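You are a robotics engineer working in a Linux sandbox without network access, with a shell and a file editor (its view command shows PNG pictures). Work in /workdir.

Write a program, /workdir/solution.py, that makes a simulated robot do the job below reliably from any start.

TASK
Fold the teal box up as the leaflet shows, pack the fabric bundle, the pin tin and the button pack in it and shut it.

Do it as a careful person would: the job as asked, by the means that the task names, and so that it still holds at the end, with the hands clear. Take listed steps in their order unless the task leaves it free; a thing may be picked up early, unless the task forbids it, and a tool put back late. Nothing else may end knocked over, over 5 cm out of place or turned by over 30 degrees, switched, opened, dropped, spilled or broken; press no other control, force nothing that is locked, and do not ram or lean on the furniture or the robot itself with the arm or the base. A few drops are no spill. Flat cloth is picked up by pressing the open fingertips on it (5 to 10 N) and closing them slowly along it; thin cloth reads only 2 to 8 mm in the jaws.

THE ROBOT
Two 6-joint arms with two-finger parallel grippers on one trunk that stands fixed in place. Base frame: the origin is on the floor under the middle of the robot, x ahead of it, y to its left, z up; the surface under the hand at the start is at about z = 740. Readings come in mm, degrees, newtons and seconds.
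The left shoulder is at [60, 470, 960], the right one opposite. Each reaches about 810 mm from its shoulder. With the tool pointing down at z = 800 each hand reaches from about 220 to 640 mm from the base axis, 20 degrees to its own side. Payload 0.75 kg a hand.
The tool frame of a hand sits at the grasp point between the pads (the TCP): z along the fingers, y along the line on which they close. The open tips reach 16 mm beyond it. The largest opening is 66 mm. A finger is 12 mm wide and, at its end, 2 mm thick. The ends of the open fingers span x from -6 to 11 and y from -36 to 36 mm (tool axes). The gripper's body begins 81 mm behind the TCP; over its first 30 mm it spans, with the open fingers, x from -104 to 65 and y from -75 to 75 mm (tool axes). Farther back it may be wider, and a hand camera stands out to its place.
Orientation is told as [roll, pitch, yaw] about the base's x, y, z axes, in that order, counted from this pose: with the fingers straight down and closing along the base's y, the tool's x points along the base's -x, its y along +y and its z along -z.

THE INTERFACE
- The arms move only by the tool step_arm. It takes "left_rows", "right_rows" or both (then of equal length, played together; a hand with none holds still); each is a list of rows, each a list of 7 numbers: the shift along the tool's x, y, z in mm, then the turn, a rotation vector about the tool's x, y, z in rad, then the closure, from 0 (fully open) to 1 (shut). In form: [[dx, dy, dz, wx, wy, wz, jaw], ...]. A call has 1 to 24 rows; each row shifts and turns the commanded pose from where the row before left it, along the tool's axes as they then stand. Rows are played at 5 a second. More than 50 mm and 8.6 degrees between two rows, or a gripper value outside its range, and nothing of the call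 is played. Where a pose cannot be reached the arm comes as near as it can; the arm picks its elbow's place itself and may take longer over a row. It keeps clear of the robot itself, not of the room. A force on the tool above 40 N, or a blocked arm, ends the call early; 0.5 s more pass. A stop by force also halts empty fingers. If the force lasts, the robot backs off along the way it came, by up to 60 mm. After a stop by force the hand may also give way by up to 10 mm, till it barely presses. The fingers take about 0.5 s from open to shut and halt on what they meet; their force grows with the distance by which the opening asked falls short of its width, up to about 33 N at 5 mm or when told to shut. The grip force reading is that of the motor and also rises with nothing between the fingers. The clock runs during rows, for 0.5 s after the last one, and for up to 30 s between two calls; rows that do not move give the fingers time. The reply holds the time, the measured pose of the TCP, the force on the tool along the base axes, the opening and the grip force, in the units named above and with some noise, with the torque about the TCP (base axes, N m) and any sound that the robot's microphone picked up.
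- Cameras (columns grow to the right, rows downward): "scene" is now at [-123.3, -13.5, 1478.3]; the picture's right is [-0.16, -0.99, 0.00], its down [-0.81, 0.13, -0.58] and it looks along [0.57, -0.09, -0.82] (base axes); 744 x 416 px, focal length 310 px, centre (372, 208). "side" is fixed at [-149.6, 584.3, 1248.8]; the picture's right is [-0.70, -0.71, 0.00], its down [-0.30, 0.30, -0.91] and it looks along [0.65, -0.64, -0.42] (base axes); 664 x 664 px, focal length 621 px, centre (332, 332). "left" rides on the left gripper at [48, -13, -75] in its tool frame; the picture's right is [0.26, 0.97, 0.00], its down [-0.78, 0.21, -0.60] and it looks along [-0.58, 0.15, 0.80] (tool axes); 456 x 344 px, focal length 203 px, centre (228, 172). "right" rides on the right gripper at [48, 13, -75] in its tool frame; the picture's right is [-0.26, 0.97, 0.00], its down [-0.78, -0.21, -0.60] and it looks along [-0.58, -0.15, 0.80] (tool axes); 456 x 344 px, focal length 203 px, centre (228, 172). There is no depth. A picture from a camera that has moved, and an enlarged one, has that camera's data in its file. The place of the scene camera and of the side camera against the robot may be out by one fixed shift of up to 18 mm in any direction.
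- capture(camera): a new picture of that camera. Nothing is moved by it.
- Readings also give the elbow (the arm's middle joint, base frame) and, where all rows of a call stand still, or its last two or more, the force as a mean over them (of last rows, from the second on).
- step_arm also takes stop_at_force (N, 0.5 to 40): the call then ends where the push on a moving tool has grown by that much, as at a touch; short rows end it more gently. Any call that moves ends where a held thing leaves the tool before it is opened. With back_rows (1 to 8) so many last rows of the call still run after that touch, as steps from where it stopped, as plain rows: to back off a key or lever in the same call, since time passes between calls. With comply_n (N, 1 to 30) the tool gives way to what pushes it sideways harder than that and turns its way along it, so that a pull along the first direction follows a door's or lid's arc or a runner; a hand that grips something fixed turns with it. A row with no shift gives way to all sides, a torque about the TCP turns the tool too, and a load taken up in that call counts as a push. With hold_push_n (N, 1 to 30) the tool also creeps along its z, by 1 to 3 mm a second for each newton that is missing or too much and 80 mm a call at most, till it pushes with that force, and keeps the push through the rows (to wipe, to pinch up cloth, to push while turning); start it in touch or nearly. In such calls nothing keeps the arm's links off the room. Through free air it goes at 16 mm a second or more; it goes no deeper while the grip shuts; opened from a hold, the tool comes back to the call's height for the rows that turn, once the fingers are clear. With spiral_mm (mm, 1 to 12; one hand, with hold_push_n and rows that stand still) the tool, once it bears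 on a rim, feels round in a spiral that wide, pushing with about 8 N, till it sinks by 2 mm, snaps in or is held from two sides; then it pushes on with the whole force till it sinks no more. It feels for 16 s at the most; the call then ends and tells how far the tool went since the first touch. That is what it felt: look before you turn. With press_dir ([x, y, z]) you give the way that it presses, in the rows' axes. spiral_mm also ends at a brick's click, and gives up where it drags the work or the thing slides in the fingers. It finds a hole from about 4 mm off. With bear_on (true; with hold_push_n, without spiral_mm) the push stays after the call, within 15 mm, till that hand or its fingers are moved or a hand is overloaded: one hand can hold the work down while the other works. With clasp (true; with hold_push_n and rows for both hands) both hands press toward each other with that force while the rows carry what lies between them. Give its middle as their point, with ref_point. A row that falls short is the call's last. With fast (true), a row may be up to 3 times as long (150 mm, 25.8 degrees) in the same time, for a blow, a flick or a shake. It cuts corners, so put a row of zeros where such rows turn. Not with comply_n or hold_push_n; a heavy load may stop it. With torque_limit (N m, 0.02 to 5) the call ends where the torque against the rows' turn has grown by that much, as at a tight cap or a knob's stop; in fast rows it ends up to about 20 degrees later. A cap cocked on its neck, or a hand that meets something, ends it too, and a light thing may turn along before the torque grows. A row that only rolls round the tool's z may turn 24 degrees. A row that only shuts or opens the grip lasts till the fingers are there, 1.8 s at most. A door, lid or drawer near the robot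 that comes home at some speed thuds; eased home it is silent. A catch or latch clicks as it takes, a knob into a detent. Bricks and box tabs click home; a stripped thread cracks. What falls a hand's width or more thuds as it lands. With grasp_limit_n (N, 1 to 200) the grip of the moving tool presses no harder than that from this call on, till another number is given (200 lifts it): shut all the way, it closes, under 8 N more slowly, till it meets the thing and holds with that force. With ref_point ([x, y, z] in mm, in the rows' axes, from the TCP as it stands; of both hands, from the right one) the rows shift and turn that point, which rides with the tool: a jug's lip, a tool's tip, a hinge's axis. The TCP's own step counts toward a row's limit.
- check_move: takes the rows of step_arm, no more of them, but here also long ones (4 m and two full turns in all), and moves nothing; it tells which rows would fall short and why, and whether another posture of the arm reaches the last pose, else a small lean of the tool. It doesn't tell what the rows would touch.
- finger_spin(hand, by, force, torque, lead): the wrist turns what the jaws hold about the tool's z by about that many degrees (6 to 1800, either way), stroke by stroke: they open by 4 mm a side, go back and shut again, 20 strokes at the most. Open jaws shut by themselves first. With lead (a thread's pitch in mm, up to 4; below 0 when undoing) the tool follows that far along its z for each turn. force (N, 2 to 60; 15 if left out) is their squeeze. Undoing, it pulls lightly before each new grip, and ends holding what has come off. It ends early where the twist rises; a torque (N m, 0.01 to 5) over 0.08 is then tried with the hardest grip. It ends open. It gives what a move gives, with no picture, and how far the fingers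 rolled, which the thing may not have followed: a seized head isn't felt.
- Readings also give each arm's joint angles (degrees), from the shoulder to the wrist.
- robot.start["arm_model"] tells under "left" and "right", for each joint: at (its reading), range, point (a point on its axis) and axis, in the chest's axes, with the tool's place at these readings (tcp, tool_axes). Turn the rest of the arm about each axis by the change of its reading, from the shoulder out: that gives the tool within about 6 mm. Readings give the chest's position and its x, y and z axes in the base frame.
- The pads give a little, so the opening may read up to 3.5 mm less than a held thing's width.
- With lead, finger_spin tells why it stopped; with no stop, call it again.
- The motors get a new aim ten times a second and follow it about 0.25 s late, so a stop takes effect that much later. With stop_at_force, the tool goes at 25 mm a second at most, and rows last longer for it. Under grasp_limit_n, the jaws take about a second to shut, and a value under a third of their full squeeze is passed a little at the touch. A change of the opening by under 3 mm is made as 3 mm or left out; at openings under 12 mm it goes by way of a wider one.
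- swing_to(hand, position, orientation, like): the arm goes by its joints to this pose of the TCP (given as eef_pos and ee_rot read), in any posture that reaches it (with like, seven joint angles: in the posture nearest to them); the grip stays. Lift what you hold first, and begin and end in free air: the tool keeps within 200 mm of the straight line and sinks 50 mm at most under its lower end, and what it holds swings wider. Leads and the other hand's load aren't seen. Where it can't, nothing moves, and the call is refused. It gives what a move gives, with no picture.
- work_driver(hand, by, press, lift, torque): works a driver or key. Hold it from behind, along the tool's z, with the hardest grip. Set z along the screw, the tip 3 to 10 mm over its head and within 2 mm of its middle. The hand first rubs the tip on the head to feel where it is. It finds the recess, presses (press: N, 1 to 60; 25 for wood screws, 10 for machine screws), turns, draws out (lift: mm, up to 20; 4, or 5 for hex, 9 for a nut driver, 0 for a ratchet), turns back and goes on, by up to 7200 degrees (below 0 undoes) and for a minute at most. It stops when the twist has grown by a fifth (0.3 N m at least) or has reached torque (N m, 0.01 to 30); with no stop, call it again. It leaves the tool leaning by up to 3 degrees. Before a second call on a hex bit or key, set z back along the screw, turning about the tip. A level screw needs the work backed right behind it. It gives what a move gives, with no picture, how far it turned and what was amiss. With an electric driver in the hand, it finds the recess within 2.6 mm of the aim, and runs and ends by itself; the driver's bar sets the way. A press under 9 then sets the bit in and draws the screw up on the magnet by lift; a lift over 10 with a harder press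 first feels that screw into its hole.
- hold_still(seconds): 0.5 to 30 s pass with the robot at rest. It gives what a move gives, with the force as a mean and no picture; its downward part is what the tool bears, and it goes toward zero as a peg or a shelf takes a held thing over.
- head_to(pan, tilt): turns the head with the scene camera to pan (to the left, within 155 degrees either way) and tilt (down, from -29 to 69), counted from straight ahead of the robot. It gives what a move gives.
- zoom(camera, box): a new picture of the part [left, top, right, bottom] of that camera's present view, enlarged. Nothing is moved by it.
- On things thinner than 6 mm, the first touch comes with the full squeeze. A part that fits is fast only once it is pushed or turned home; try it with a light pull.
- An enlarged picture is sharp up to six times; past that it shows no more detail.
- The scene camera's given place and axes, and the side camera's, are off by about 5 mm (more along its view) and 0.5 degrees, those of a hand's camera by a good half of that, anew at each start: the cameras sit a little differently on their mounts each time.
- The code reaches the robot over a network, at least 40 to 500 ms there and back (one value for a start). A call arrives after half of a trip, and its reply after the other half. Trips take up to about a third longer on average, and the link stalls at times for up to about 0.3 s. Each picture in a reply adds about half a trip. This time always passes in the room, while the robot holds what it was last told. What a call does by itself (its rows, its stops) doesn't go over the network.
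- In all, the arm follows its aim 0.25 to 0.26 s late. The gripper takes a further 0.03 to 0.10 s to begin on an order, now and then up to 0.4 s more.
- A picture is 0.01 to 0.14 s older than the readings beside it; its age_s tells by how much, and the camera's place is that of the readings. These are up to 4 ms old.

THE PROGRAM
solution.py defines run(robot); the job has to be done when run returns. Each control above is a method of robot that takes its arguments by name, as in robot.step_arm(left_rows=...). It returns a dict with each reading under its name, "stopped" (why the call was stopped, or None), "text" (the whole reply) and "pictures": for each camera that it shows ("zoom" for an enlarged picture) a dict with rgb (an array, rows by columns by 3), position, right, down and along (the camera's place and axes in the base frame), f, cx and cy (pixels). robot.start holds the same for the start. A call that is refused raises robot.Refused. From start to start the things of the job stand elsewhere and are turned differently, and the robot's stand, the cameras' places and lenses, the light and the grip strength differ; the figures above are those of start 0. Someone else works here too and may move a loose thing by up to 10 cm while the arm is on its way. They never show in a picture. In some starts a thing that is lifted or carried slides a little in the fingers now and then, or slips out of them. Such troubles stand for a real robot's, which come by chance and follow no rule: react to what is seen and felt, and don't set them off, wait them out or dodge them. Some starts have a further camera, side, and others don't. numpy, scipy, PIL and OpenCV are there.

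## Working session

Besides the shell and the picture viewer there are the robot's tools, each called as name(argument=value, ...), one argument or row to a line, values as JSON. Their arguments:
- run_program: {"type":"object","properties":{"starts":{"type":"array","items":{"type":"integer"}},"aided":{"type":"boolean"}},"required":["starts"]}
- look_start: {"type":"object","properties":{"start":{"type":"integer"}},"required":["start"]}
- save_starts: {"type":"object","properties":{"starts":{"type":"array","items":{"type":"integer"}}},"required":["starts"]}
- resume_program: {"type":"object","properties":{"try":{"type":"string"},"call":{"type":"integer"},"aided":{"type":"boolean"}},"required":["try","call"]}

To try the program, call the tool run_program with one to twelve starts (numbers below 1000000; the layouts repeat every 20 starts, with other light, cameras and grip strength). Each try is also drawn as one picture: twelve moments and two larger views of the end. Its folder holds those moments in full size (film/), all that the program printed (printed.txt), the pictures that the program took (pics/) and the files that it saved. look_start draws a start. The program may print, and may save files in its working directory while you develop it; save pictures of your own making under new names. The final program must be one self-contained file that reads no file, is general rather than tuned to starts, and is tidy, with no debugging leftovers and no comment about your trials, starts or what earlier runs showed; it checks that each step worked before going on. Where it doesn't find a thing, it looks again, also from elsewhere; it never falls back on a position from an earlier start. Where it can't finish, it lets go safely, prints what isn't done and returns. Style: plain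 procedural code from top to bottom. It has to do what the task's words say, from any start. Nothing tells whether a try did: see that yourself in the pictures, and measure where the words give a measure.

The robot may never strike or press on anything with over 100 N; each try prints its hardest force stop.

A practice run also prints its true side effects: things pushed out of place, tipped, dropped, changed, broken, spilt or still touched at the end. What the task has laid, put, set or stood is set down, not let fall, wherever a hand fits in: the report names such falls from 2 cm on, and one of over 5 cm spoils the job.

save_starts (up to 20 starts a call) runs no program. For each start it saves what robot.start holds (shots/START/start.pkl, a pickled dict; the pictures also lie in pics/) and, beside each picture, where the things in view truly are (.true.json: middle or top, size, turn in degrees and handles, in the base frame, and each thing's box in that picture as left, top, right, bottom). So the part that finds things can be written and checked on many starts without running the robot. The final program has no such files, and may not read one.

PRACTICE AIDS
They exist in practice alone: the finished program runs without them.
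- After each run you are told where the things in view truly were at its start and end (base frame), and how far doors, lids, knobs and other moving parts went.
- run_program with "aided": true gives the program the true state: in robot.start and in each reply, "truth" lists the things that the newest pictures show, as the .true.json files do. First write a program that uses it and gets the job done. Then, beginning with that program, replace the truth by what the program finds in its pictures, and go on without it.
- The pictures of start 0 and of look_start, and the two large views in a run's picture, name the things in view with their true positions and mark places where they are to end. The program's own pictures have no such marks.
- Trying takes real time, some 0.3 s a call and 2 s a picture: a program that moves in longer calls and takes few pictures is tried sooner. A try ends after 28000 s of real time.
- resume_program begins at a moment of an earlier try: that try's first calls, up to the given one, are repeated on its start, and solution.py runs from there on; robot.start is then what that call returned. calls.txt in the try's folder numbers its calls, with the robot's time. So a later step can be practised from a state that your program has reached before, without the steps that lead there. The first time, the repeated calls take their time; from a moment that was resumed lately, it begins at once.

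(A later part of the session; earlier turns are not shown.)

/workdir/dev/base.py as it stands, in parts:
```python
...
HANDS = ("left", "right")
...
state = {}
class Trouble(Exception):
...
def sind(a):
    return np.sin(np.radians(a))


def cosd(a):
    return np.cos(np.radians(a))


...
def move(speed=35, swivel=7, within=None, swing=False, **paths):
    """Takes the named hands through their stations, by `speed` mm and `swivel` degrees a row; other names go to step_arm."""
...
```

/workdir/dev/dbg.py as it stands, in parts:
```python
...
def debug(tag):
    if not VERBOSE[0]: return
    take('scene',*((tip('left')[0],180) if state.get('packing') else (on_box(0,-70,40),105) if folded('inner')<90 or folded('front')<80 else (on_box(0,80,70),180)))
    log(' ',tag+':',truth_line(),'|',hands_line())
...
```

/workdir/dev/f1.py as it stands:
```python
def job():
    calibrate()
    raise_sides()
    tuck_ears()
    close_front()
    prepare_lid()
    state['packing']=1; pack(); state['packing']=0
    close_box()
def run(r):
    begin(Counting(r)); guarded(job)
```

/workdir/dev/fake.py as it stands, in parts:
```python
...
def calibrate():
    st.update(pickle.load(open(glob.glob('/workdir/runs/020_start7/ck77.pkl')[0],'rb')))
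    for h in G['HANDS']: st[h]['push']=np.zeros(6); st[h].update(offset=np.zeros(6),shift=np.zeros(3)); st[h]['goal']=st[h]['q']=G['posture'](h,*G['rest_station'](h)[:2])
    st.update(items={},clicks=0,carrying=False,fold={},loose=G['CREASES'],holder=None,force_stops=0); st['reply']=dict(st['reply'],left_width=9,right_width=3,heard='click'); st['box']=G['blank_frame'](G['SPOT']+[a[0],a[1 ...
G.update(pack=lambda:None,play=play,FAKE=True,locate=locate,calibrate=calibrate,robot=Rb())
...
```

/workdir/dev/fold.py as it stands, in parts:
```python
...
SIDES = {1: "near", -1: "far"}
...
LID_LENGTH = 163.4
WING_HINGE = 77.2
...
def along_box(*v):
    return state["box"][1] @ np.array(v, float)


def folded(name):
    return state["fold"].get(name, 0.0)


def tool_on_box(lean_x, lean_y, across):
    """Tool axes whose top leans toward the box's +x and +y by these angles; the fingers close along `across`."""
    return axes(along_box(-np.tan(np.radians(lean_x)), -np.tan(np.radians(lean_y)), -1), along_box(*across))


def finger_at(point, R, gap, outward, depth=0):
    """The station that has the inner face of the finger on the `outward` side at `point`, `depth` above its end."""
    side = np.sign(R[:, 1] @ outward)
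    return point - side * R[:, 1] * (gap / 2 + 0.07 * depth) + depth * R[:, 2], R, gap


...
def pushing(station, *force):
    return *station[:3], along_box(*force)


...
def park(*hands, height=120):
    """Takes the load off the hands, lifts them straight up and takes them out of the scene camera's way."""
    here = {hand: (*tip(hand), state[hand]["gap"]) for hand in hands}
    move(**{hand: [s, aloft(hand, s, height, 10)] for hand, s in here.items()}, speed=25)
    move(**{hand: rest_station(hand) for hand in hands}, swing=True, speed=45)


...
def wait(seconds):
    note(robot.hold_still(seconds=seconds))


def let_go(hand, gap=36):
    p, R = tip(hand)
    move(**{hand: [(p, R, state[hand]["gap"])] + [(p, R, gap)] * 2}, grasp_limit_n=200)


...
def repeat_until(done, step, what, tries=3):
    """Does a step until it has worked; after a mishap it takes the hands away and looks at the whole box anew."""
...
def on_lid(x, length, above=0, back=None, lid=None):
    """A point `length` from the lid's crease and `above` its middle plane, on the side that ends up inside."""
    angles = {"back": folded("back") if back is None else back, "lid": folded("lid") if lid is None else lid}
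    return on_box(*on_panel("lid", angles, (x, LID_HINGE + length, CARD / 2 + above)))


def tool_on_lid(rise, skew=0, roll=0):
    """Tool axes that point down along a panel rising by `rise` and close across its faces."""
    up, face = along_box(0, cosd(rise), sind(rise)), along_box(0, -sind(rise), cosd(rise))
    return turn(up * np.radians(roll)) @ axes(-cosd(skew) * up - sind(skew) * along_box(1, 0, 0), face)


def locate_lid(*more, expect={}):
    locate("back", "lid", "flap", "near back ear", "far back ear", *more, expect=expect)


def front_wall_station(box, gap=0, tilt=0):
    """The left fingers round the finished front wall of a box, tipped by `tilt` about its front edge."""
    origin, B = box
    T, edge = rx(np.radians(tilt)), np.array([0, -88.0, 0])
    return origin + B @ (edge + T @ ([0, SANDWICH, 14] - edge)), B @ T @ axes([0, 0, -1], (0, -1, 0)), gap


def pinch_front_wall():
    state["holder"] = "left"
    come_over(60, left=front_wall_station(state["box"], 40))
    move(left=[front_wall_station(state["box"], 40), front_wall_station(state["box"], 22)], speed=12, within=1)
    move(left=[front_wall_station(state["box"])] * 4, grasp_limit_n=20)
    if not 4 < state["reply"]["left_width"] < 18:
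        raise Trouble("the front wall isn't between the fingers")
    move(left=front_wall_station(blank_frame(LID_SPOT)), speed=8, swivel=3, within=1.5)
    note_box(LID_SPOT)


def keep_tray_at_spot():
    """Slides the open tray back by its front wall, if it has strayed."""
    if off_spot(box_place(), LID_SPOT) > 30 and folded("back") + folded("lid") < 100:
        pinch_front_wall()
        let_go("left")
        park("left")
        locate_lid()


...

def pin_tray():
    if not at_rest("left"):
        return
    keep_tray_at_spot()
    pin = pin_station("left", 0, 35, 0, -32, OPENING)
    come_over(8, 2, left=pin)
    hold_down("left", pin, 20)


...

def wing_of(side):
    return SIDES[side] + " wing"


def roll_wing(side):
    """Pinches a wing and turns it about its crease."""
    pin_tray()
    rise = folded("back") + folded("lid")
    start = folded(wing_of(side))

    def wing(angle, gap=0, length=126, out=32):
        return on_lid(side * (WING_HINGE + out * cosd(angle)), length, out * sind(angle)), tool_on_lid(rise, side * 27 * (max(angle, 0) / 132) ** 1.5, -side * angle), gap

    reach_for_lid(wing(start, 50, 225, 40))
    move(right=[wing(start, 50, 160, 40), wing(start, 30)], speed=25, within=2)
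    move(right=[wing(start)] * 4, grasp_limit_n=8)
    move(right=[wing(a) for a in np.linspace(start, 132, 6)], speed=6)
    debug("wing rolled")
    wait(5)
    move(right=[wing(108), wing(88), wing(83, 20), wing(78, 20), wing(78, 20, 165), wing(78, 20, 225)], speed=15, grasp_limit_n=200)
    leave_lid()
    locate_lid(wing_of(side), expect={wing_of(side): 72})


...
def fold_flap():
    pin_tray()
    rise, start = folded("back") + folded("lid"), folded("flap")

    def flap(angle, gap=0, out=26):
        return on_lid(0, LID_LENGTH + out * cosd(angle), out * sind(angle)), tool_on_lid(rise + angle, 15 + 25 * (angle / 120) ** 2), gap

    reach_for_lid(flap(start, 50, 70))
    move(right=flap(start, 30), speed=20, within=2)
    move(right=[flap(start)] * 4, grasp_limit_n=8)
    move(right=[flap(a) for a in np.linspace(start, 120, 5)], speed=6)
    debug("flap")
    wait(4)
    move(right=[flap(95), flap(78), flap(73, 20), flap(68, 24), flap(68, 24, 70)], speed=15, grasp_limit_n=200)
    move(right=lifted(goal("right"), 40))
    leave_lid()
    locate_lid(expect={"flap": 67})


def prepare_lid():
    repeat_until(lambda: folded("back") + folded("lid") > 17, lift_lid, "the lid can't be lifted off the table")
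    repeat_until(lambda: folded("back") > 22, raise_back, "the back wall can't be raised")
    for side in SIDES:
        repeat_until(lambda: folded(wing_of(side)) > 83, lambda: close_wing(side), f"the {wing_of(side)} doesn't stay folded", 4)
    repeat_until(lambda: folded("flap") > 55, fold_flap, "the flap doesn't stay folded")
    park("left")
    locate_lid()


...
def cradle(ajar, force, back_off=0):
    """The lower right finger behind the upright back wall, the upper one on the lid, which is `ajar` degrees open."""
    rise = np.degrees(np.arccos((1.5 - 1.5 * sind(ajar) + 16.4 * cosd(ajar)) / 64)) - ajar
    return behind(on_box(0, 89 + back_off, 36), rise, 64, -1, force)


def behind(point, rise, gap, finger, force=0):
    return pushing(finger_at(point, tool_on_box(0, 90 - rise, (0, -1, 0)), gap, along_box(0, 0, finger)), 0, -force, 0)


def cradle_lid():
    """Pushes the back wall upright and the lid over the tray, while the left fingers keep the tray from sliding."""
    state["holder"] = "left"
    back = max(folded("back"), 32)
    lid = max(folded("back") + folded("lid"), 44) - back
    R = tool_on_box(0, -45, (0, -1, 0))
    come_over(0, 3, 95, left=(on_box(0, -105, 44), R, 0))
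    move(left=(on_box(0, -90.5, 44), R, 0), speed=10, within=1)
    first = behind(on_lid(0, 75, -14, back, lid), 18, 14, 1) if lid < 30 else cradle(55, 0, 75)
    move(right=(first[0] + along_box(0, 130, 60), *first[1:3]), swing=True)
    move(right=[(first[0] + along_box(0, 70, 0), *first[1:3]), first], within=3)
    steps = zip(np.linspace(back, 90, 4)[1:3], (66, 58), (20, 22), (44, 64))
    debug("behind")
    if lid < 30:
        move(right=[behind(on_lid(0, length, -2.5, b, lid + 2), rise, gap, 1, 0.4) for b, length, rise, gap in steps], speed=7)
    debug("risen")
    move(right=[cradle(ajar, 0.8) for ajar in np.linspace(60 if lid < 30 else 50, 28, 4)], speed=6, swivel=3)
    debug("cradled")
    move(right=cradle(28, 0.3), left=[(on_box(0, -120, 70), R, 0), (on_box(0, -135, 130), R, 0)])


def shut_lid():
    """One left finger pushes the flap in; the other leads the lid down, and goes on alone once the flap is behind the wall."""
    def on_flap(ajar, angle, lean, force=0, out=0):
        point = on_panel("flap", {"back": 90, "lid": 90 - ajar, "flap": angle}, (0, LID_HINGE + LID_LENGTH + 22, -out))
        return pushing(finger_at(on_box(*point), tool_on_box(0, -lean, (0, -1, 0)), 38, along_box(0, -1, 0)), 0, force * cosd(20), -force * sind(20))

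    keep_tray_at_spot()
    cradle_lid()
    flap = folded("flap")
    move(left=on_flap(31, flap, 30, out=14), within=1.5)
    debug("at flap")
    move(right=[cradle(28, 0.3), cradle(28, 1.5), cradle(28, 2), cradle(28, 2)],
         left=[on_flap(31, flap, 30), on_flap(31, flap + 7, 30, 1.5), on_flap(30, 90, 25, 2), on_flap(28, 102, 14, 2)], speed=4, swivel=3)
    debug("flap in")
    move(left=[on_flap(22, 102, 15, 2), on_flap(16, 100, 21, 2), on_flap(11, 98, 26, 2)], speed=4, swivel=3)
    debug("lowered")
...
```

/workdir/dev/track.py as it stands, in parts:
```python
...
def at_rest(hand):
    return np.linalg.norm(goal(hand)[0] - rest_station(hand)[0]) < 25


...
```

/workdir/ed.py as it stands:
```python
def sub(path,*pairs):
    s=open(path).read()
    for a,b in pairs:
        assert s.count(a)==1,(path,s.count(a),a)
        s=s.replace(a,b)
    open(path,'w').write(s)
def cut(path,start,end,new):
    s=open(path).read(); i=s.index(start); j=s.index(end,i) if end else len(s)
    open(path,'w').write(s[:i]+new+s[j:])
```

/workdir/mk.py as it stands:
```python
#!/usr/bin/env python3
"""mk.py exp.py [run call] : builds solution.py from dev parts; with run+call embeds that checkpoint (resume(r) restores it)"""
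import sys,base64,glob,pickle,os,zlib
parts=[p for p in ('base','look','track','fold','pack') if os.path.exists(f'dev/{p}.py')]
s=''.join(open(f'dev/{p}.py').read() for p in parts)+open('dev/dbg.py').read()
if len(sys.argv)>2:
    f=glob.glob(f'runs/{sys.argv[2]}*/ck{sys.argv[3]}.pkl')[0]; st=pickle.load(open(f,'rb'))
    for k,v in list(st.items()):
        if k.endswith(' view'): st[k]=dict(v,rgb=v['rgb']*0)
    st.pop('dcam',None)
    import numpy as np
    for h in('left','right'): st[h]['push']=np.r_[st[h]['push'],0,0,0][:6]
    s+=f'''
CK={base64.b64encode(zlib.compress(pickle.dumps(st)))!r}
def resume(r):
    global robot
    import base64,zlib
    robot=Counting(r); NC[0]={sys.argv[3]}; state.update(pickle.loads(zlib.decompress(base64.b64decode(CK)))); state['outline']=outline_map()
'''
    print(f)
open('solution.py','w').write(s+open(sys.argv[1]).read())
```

View /tmp/m.png

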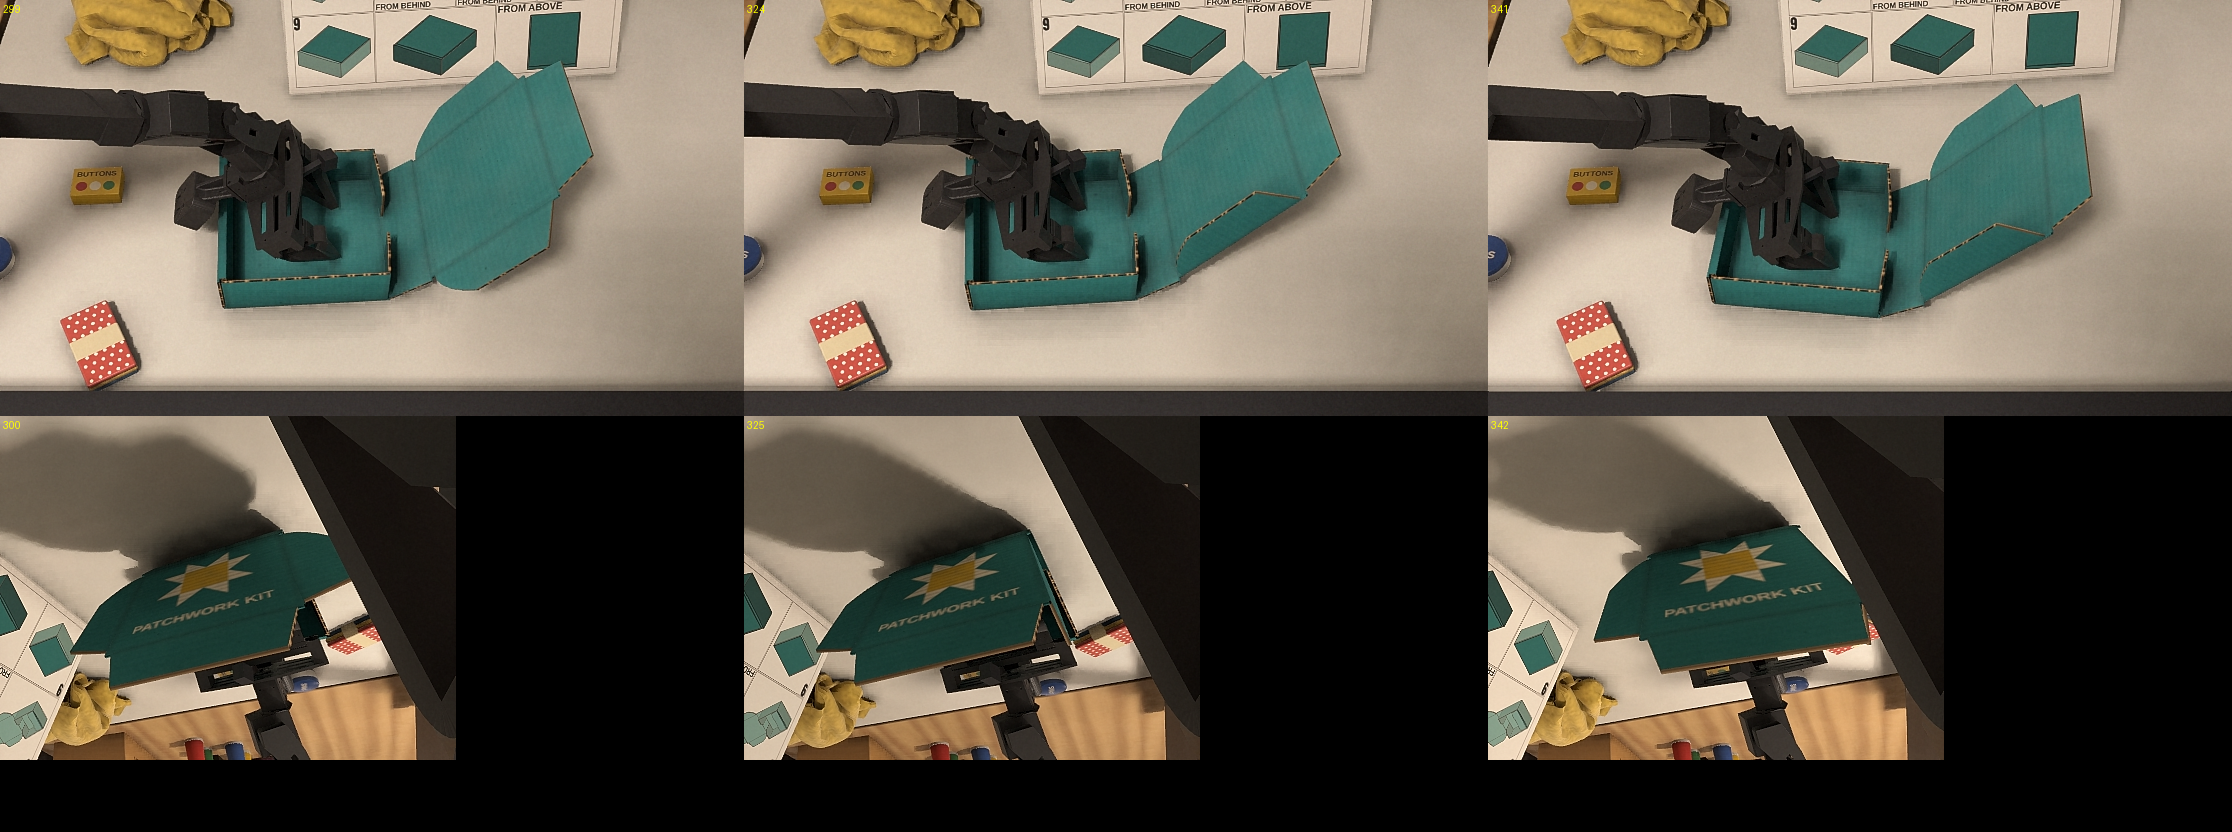

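```bash
cd /workdir && grep -h -E "wing rolled:" runs/065_start*/log.txt runs/063*/log.txt | sed -E 's/ (RS|LS|RBE|LBE|FW|WT|IW|RFE|LFE)=[0-9/na]+//g; s/\| l p=[^|]*//; s/wing rolled: box//' | cut -c1-130 | awk '{if ($0 ~ /LW=/) f[++m]=$0; else n[++k]=$0} END{for(i=1;i<=k;i++)print n[i]; for(i=1;i<=m;i++)print f[i]}'; cat dev/tw.py
```

```text
[321]    [398, 22, 741] y-177 t0 BW=37 L=16 RW=129 | r p=[ 58 186 147] e=[2 0 0] F=[12  6  1] w=2.9
[338]    [401, 23, 741] y-177 t0 BW=40 L=8 RW=127 | r p=[ 57 190 144] e=[ 2 -2  1] F=[11  5  1] w=3.2
[339]    [399, 21, 741] y-177 t0 BW=36 L=16 RW=129 | r p=[ 58 185 148] e=[2 1 0] F=[12  6  1] w=2.9
[372]    [401, 21, 741] y-177 t0 BW=38 RW=130 | r p=[ 58 212 129] e=[ 3 -1  2] F=[12  3  1] w=2.9
[338]    [399, 20, 741] y-177 t0 BW=36 L=16 RW=128 | r p=[ 56 186 148] e=[0 1 0] F=[11  6  1] w=3.2
[336]    [401, 17, 741] y-177 t0 BW=37 L=8 RW=130 | r p=[ 58 200 138] e=[2 0 0] F=[12  7  1] w=2.9
[326]    [400, 19, 741] y-177 t0 BW=38 L=14 RW=127 | r p=[ 56 186 147] e=[ 0  2 -1] F=[12  7  0] w=3.3
[379]    [398, 25, 741] y-177 t0 BW=39 LF=-4 RW=130 | r p=[ 62 214 127] e=[ 6 -2  2] F=[16  5  2] w=2.7
[333]    [401, 21, 741] y-177 t0 BW=37 L=18 RW=130 | r p=[ 59 182 149] e=[ 3 -2  0] F=[15  8  1] w=3.1
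[330]    [397, 21, 741] y-178 t0 BW=38 L=8 LF=-2 RW=132 | r p=[ 62 200 137] e=[ 6 -1  1] F=[18  6  2] w=2.7
[335]    [403, 21, 741] y-177 t0 BW=40 L=3 RW=118 | r p=[ 56 195 145] e=[ 0 -3  3] F=[9 3 0] w=5.5
[349]    [399, 23, 741] y-177 t0 BW=32 L=15 LW=116 | r p=[-58 196 144] e=[-2  0  3] F=[-14  -4  -2] w=5.7
[375]    [398, 25, 741] y-177 t0 BW=37 L=9 LW=127 | r p=[-58 198 140] e=[-2  4 -3] F=[-13  -5  -2] w=3.5
[368]    [400, 23, 741] y-177 t0 BW=31 L=17 LW=118 | r p=[-57 192 144] e=[-1 -1  1] F=[-12  -5   0] w=5.0
[400]    [402, 22, 741] y-177 t0 BW=34 L=2 LW=130 | r p=[-55 214 125] e=[ 1 -1 -1] F=[-10  -3  -2] w=2.7
[370]    [399, 22, 741] y-177 t0 BW=34 L=16 LW=121 | r p=[-59 191 146] e=[-3  0  1] F=[-13  -5  -2] w=5.0
[366]    [402, 18, 741] y-177 t0 BW=39 L=6 LW=128 | r p=[-57 199 141] e=[-2 -2  3] F=[-11  -5  -4] w=2.9
[356]    [400, 20, 741] y-177 t0 BW=39 L=10 LW=127 | r p=[-58 192 148] e=[-2  0  3] F=[-14  -6  -3] w=3.3
[410]    [397, 26, 741] y-177 t0 BW=38 LW=123 | r p=[-58 210 131] e=[-2  1  0] F=[-11  -4  -2] w=4.3
[363]    [402, 23, 741] y-177 t0 BW=32 L=16 LW=119 | r p=[-58 194 142] e=[-2  2  0] F=[-12  -5   0] w=5.4
[361]    [396, 24, 741] y-178 t0 BW=36 L=8 LW=112 | r p=[-59 200 142] e=[-3  0  4] F=[-12  -4  -2] w=7.0
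[366]    [403, 22, 741] y-177 t0 BW=39 L=5 LW=128 | r p=[-59 201 139] e=[-3  1  0] F=[-10  -4  -1] w=3.0
import numpy as np,sys
src=open('/workdir/dev/fake.py').read().split('def boxcloud')[0]; exec(src)
g=type('g',(),G); st.update(fold={},box=G['blank_frame'](G['LID_SPOT']))
for h in G['HANDS']: st[h]=dict(offset=np.zeros(6),shift=np.zeros(3))
sind,cosd=G['sind'],G['cosd']
def trial(side,top,skew,out,length,lid):
    st['fold'].update(back=37,lid=lid); rise=37+lid; q=None; res=[99,99,999,999,0,999]; Rl,sh=G['panel_frame']('lid',st['fold']); o,B=st['box']; qs=[]
    for a in np.linspace(0,top,30):
        p=G['on_lid'](side*(77.2+out*cosd(a)),length,out*sind(a)); R=G['tool_on_lid'](rise,side*skew*(a/top)**1.5,-side*a)
        q=G['posture']('right',p,R) if q is None else G['tip_joints']('right',p,R,q)
        if q is None: return 'no reach'
        C=cloud('right',q,3); L=((C-o)@B-sh)@Rl-[0,137.4,1.5]
        over=(L[:,1]<206.4)&(np.abs(L[:,0])<np.interp(L[:,1],[163,163.5,206.4],[77,72,61]))
        if a>60:
            lidm=over&(L[:,1]<163); fl=over&(L[:,1]>=163)
            if lidm.any(): res[0]=min(res[0],L[lidm,2].min()-1.5)
            if fl.any(): res[1]=min(res[1],L[fl,2].min()-1.5)
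        res[2]=min(res[2],C[:len(BODY),2].min()-740); res[3]=min(res[3],abs(np.degrees(q[4]))); res[4]=max(res[4],G['wrist_reach']('right',p,R))
        res[5]=min(res[5],np.degrees(np.minimum(q-G['LIMITS'][0],G['LIMITS'][1]-q)).min()); qs.append(q)
    return 'lid%.0f flap%.0f table%.0f q4>%.0f reach%.0f lim%.0f'%tuple(res)+f' dq{np.degrees(np.abs(np.diff(qs,axis=0)).max()):.0f} q={np.degrees(q).round().astype(int)}'
for cfg in ((122,20,32,126),(135,30,32,126),(145,40,32,126),(145,40,34,130)):
    print(cfg)
    for side in(1,-1):
        for lid in(-6,18): print('  ',side,lid,trial(side,*cfg,lid))
```

```bash
cd /workdir && python3 - <<'E'
from ed import *
sub('dev/fold.py',
('''def pinch_front_wall():
    state["holder"] = "left"
''','''def pinch_front_wall():
    """Takes the tray by its front wall and slides it to where the lid is folded."""
    if not at_rest("left"):
        park("left")
    state["holder"] = "left"
'''),
('''def wing_of(side):
    return SIDES[side] + " wing"

''','''def behind(point, rise, gap, finger, force=0):
    return pushing(finger_at(point, tool_on_box(0, 90 - rise, (0, -1, 0)), gap, along_box(0, 0, finger)), 0, -force, 0)


def under_lid(back, lid):
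    """The right hand's stations from under the lid to where it has pushed the back wall most of the way up."""
    steps = zip(np.linspace(back, 90, 4)[1:3], (66, 58), (20, 22), (44, 64))
    rising = [behind(on_lid(0, length, -2.5, angle, lid + 2), rise, gap, 1, 0.4) for angle, length, rise, gap in steps]
    return [behind(on_lid(0, 75, -14, back, lid), 18, 14, 1)] + rising


def reach_behind(station):
    move(right=(station[0] + along_box(0, 130, 60), *station[1:3]), swing=True)
    move(right=[(station[0] + along_box(0, 70, 0), *station[1:3]), station], within=3)


def prop_lid():
    """Tips the tray to get a finger under a sunken lid, sets it down and pushes the back wall up again."""
    pinch_front_wall()
    move(left=front_wall_station(state["box"], tilt=18), speed=4, swivel=4, within=1.5)
    way = under_lid(32, 12)
    reach_behind(way[0])
    debug("under")
    move(left=pushing(front_wall_station(state["box"]), 0, 0, -10), speed=4)
    debug("down")
    move(right=way, speed=7)
    debug("propped")
    wait(3)
    move(right=way[::-1] + [(way[0][0] + along_box(0, 110, 0), *way[0][1:3])], speed=12)
    let_go("left")
    park(*HANDS)
    locate_lid(expect={"back": 35, "lid": 12})


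def lid_up():
    return folded("back") > 22 and folded("back") + folded("lid") > 32


def raise_lid():
    """Raises the back wall with the lid, and again whenever they have been pushed down."""
    if lid_up():
        return
    if folded("flap") < 45:
        repeat_until(lambda: folded("back") + folded("lid") > 17, lift_lid, "the lid can't be lifted off the table")
    repeat_until(lid_up, raise_back if folded("flap") < 45 else prop_lid, "the back wall can't be raised")


def wing_of(side):
    return SIDES[side] + " wing"


def pinch_panel(name, station):
    move(right=[station] * 4, grasp_limit_n=8)
    if state["reply"]["right_width"] < 1:
        raise Trouble(f"the {name} isn't between the fingers")

'''),
('''    """Pinches a wing and turns it about its crease."""
    pin_tray()
    rise = folded("back") + folded("lid")
    start = folded(wing_of(side))

    def wing(angle, gap=0, length=126, out=32):
        return on_lid(side * (WING_HINGE + out * cosd(angle)), length, out * sind(angle)), tool_on_lid(rise, side * 27 * (max(angle, 0) / 132) ** 1.5, -side * angle), gap
''','''    """Pinches a wing and turns it about its crease; it lifts the lid a little with it, for a lid that is pushed down stays down."""
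    raise_lid()
    pin_tray()
    back, lid, start = folded("back"), folded("lid"), folded(wing_of(side))

    def wing(angle, gap=0, length=126, out=32):
        lift = 2 * (angle > start)
        point = on_lid(side * (WING_HINGE + out * cosd(angle)), length, out * sind(angle), back + lift, lid + lift)
        return point, tool_on_lid(back + lid + 2 * lift, side * 27 * (max(angle, 0) / 132) ** 1.5, -side * angle), gap
'''),
('''    move(right=[wing(start)] * 4, grasp_limit_n=8)
''','''    pinch_panel(wing_of(side), wing(start))
'''),
('''        roll_wing(side)
    pin_tray()''','''        roll_wing(side)
    raise_lid()
    pin_tray()'''),
('''    pin_tray()
    rise, start = folded("back") + folded("lid"), folded("flap")

    def flap(angle, gap=0, out=26):
        return on_lid(0, LID_LENGTH + out * cosd(angle), out * sind(angle)), tool_on_lid(rise + angle, 15 + 25 * (angle / 120) ** 2), gap
''','''    """Pinches the flap and turns it about its crease, likewise lifting the lid a little."""
    raise_lid()
    pin_tray()
    back, lid, start = folded("back"), folded("lid"), folded("flap")

    def flap(angle, gap=0, out=26):
        lift = 1.5 * (angle > start)
        point = on_lid(0, LID_LENGTH + out * cosd(angle), out * sind(angle), back + lift, lid + lift)
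        return point, tool_on_lid(back + lid + 2 * lift + angle, 15 + 25 * (angle / 120) ** 2), gap
'''),
('''    move(right=[flap(start)] * 4, grasp_limit_n=8)
''','''    pinch_panel("flap", flap(start))
'''),
('''    repeat_until(lambda: folded("back") + folded("lid") > 17, lift_lid, "the lid can't be lifted off the table")
    repeat_until(lambda: folded("back") > 22, raise_back, "the back wall can't be raised")
    for side''','''    raise_lid()
    for side'''),
('''    keep_tray_at_spot()
    cradle_lid()''','''    raise_lid()
    keep_tray_at_spot()
    cradle_lid()'''))
cut('dev/fold.py','''def behind(point, rise, gap, finger, force=0):
    return pushing(finger_at(point, tool_on_box(0, 90 - rise, (0, -1, 0)), gap, along_box(0, 0, finger)), 0, -force, 0)


def cradle_lid''','def cradle_lid','')
cut('dev/fold.py','''    first = behind(on_lid(0, 75''','''    debug("risen")''','''    way = under_lid(back, lid) if lid < 30 else [cradle(55, 0, 75)]
    reach_behind(way[0])
    debug("behind")
    move(right=way, speed=7)
''')
E
grep -n "def cradle_lid" -A20 dev/fold.py; python3 mk.py dev/f1.py; sed -i "s/left_width=9,right_width=3/left_width=9,right_width=3/" dev/fake.py; LID=-2 python3 dev/fake.py | cut -c1-150 | tail -5;  LID=16 python3 dev/fake.py | cut -c1-150 | tail -5
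```

```text
627:def cradle_lid():
628-    """Pushes the back wall upright and the lid over the tray, while the left fingers keep the tray from sliding."""
629-    state["holder"] = "left"
630-    back = max(folded("back"), 32)
631-    lid = max(folded("back") + folded("lid"), 44) - back
632-    R = tool_on_box(0, -45, (0, -1, 0))
633-    come_over(0, 3, 95, left=(on_box(0, -105, 44), R, 0))
634-    move(left=(on_box(0, -90.5, 44), R, 0), speed=10, within=1)
635-    way = under_lid(back, lid) if lid < 30 else [cradle(55, 0, 75)]
636-    reach_behind(way[0])
637-    debug("behind")
638-    move(right=way, speed=7)
639-    debug("risen")
640-    move(right=[cradle(ajar, 0.8) for ajar in np.linspace(60 if lid < 30 else 50, 28, 4)], speed=6, swivel=3)
641-    debug("cradled")
642-    move(right=cradle(28, 0.3), left=[(on_box(0, -120, 70), R, 0), (on_box(0, -135, 130), R, 0)])
643-
644-
645-def shut_lid():
646-    """One left finger pushes the flap in; the other leads the lid down, and goes on alone once the flap is behind the wall."""
647-    def on_flap(ajar, angle, lean, force=0, out=0):
! repeat_until:1011 tip_up:1052 n16 apart72 | r q4>42 reach502 plat14 dq2 body93 box999 q=[ 64  36  96 -10  42 146] | l q4>50 reach568 plat161 dq0 bod
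! tip_up:1053 park:963 n11 apart90 | l q4>50 reach574 plat161 dq3 body42 box999 q=[ -40   51   50  -25   62 -135] | r q4>42 reach463 plat14 dq3 body93
! shut_lid:1562 park:964 n14 apart167 | l q4>59 reach482 plat148 dq8 body208 box81 q=[-13  -5 112   0  73  67] | r q4>45 reach417 plat148 dq5 body153 
calls, seconds [203, 550.1999999999996]
! repeat_until:1011 tip_up:1052 n16 apart72 | r q4>42 reach502 plat14 dq2 body93 box999 q=[ 64  36  96 -10  42 146] | l q4>50 reach568 plat161 dq0 bod
! tip_up:1053 park:963 n11 apart90 | l q4>50 reach574 plat161 dq3 body42 box999 q=[ -40   51   50  -25   62 -135] | r q4>42 reach463 plat14 dq3 body93
! shut_lid:1562 park:964 n14 apart167 | l q4>59 reach482 plat148 dq8 body208 box81 q=[-13  -5 112   0  73  67] | r q4>45 reach417 plat148 dq5 body153 
calls, seconds [203, 548.9999999999997]
```

```bash
cd /workdir && ls && ls dev runs | head -120 && wc -l dev/base.py dev/look.py dev/track.py dev/fold.py dev/pack.py dev/main.py && cat dev/g8.py
```

```text
bak
dev
ed.py
lf.sh
lg.py
mk.py
mkfinal.py
mont.py
pic.py
pics
runs
shots
solution.py
start0
sumlog.py
dev:
a1.py
a2.py
a3.py
a4.py
a5.py
a6.py
base.py
dbg.py
e1.py
e10.py
e11.py
e12.py
e13.py
e14.py
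e15.py
e16.py
e17.py
e18.py
e19.py
e2.py
e20.py
e21.py
e22.py
e23.py
e24.py
e25.py
e26.py
e27.py
e28.py
e29.py
e3.py
e30.py
e31.py
e32.py
e33.py
e34.py
e4.py
e5.py
e6.py
e7.py
e8.py
e9.py
f1.py
f2.py
fake.py
fold.py
fold_old.py
g1.py
g2.py
g3.py
g4.py
g5.py
g6.py
g7.py
g8.py
geo.py
kin.py
lib0.py
lidx.py
look.py
main.py
olddata.py
pack.py
rect.py
t1.py
te.py
ti.py
tp.py
tr.py
track.py
tt.py
tv.py
tw.py
vis.py

runs:
003_start2
004_start2
005_start13
005_start6
006_start13
007_start13
008_start13
009_start13
009_start2
010_start2
011_start2
012_start2
013_start2
014_start2
015_start0
015_start7
016_start0
017_start0
018_start2
019_start2
020_start2
020_start7
021_start7
022_start7
023_start7
024_start7
025_start7
026_start7
027_start7
028_start7
029_start7
030_start7
031_start7
032_start7
033_start7
034_start7
035_start7
036_start7
037_start7
038_start7
039_start7
040_start7
041_start7
  361 dev/base.py
  306 dev/look.py
  230 dev/track.py
  695 dev/fold.py
  308 dev/pack.py
   19 dev/main.py
 1919 total
def job():
    global LID_SPOT, pick_up
    state['packing']=1
    keep=LID_SPOT; LID_SPOT=np.array([345,-25,np.radians(172)]); keep_tray_at_spot(); LID_SPOT=keep
    real=pick_up
    def fooled(name):
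        a,l,r,t,r2=real(name); d=np.array([45.,-30,0]) if name=='button pack' else np.array([-50.,20,0])
        note_box(box_place()+d); return a,l,r,t+d,r2
    pick_up=fooled
    pack(); state['packing']=0
    R=tool_on_box(0,10,(1,0,0))
    def low(b,l,ln=40): return on_lid(0,ln,0,b,l),R,0
    move(right=lifted(low(folded('back'),folded('lid')),150),swing=True); move(right=[low(folded('back'),folded('lid')),low(0,8)],speed=8); wait(6)
    move(right=lifted(low(0,8),200),speed=15); park('right'); locate_lid()
    close_box()
def run(r):
    resume(r); guarded(job); print(''.join(re.sub(r' (RS|LS|RBE|LBE|FW|WT|IW|RFE|LFE)=[\d/na]+','',l)[:150].strip()+'\n' for l in open('log.txt') if not re.search('scene |left (fab|pin|but)',l)))
```

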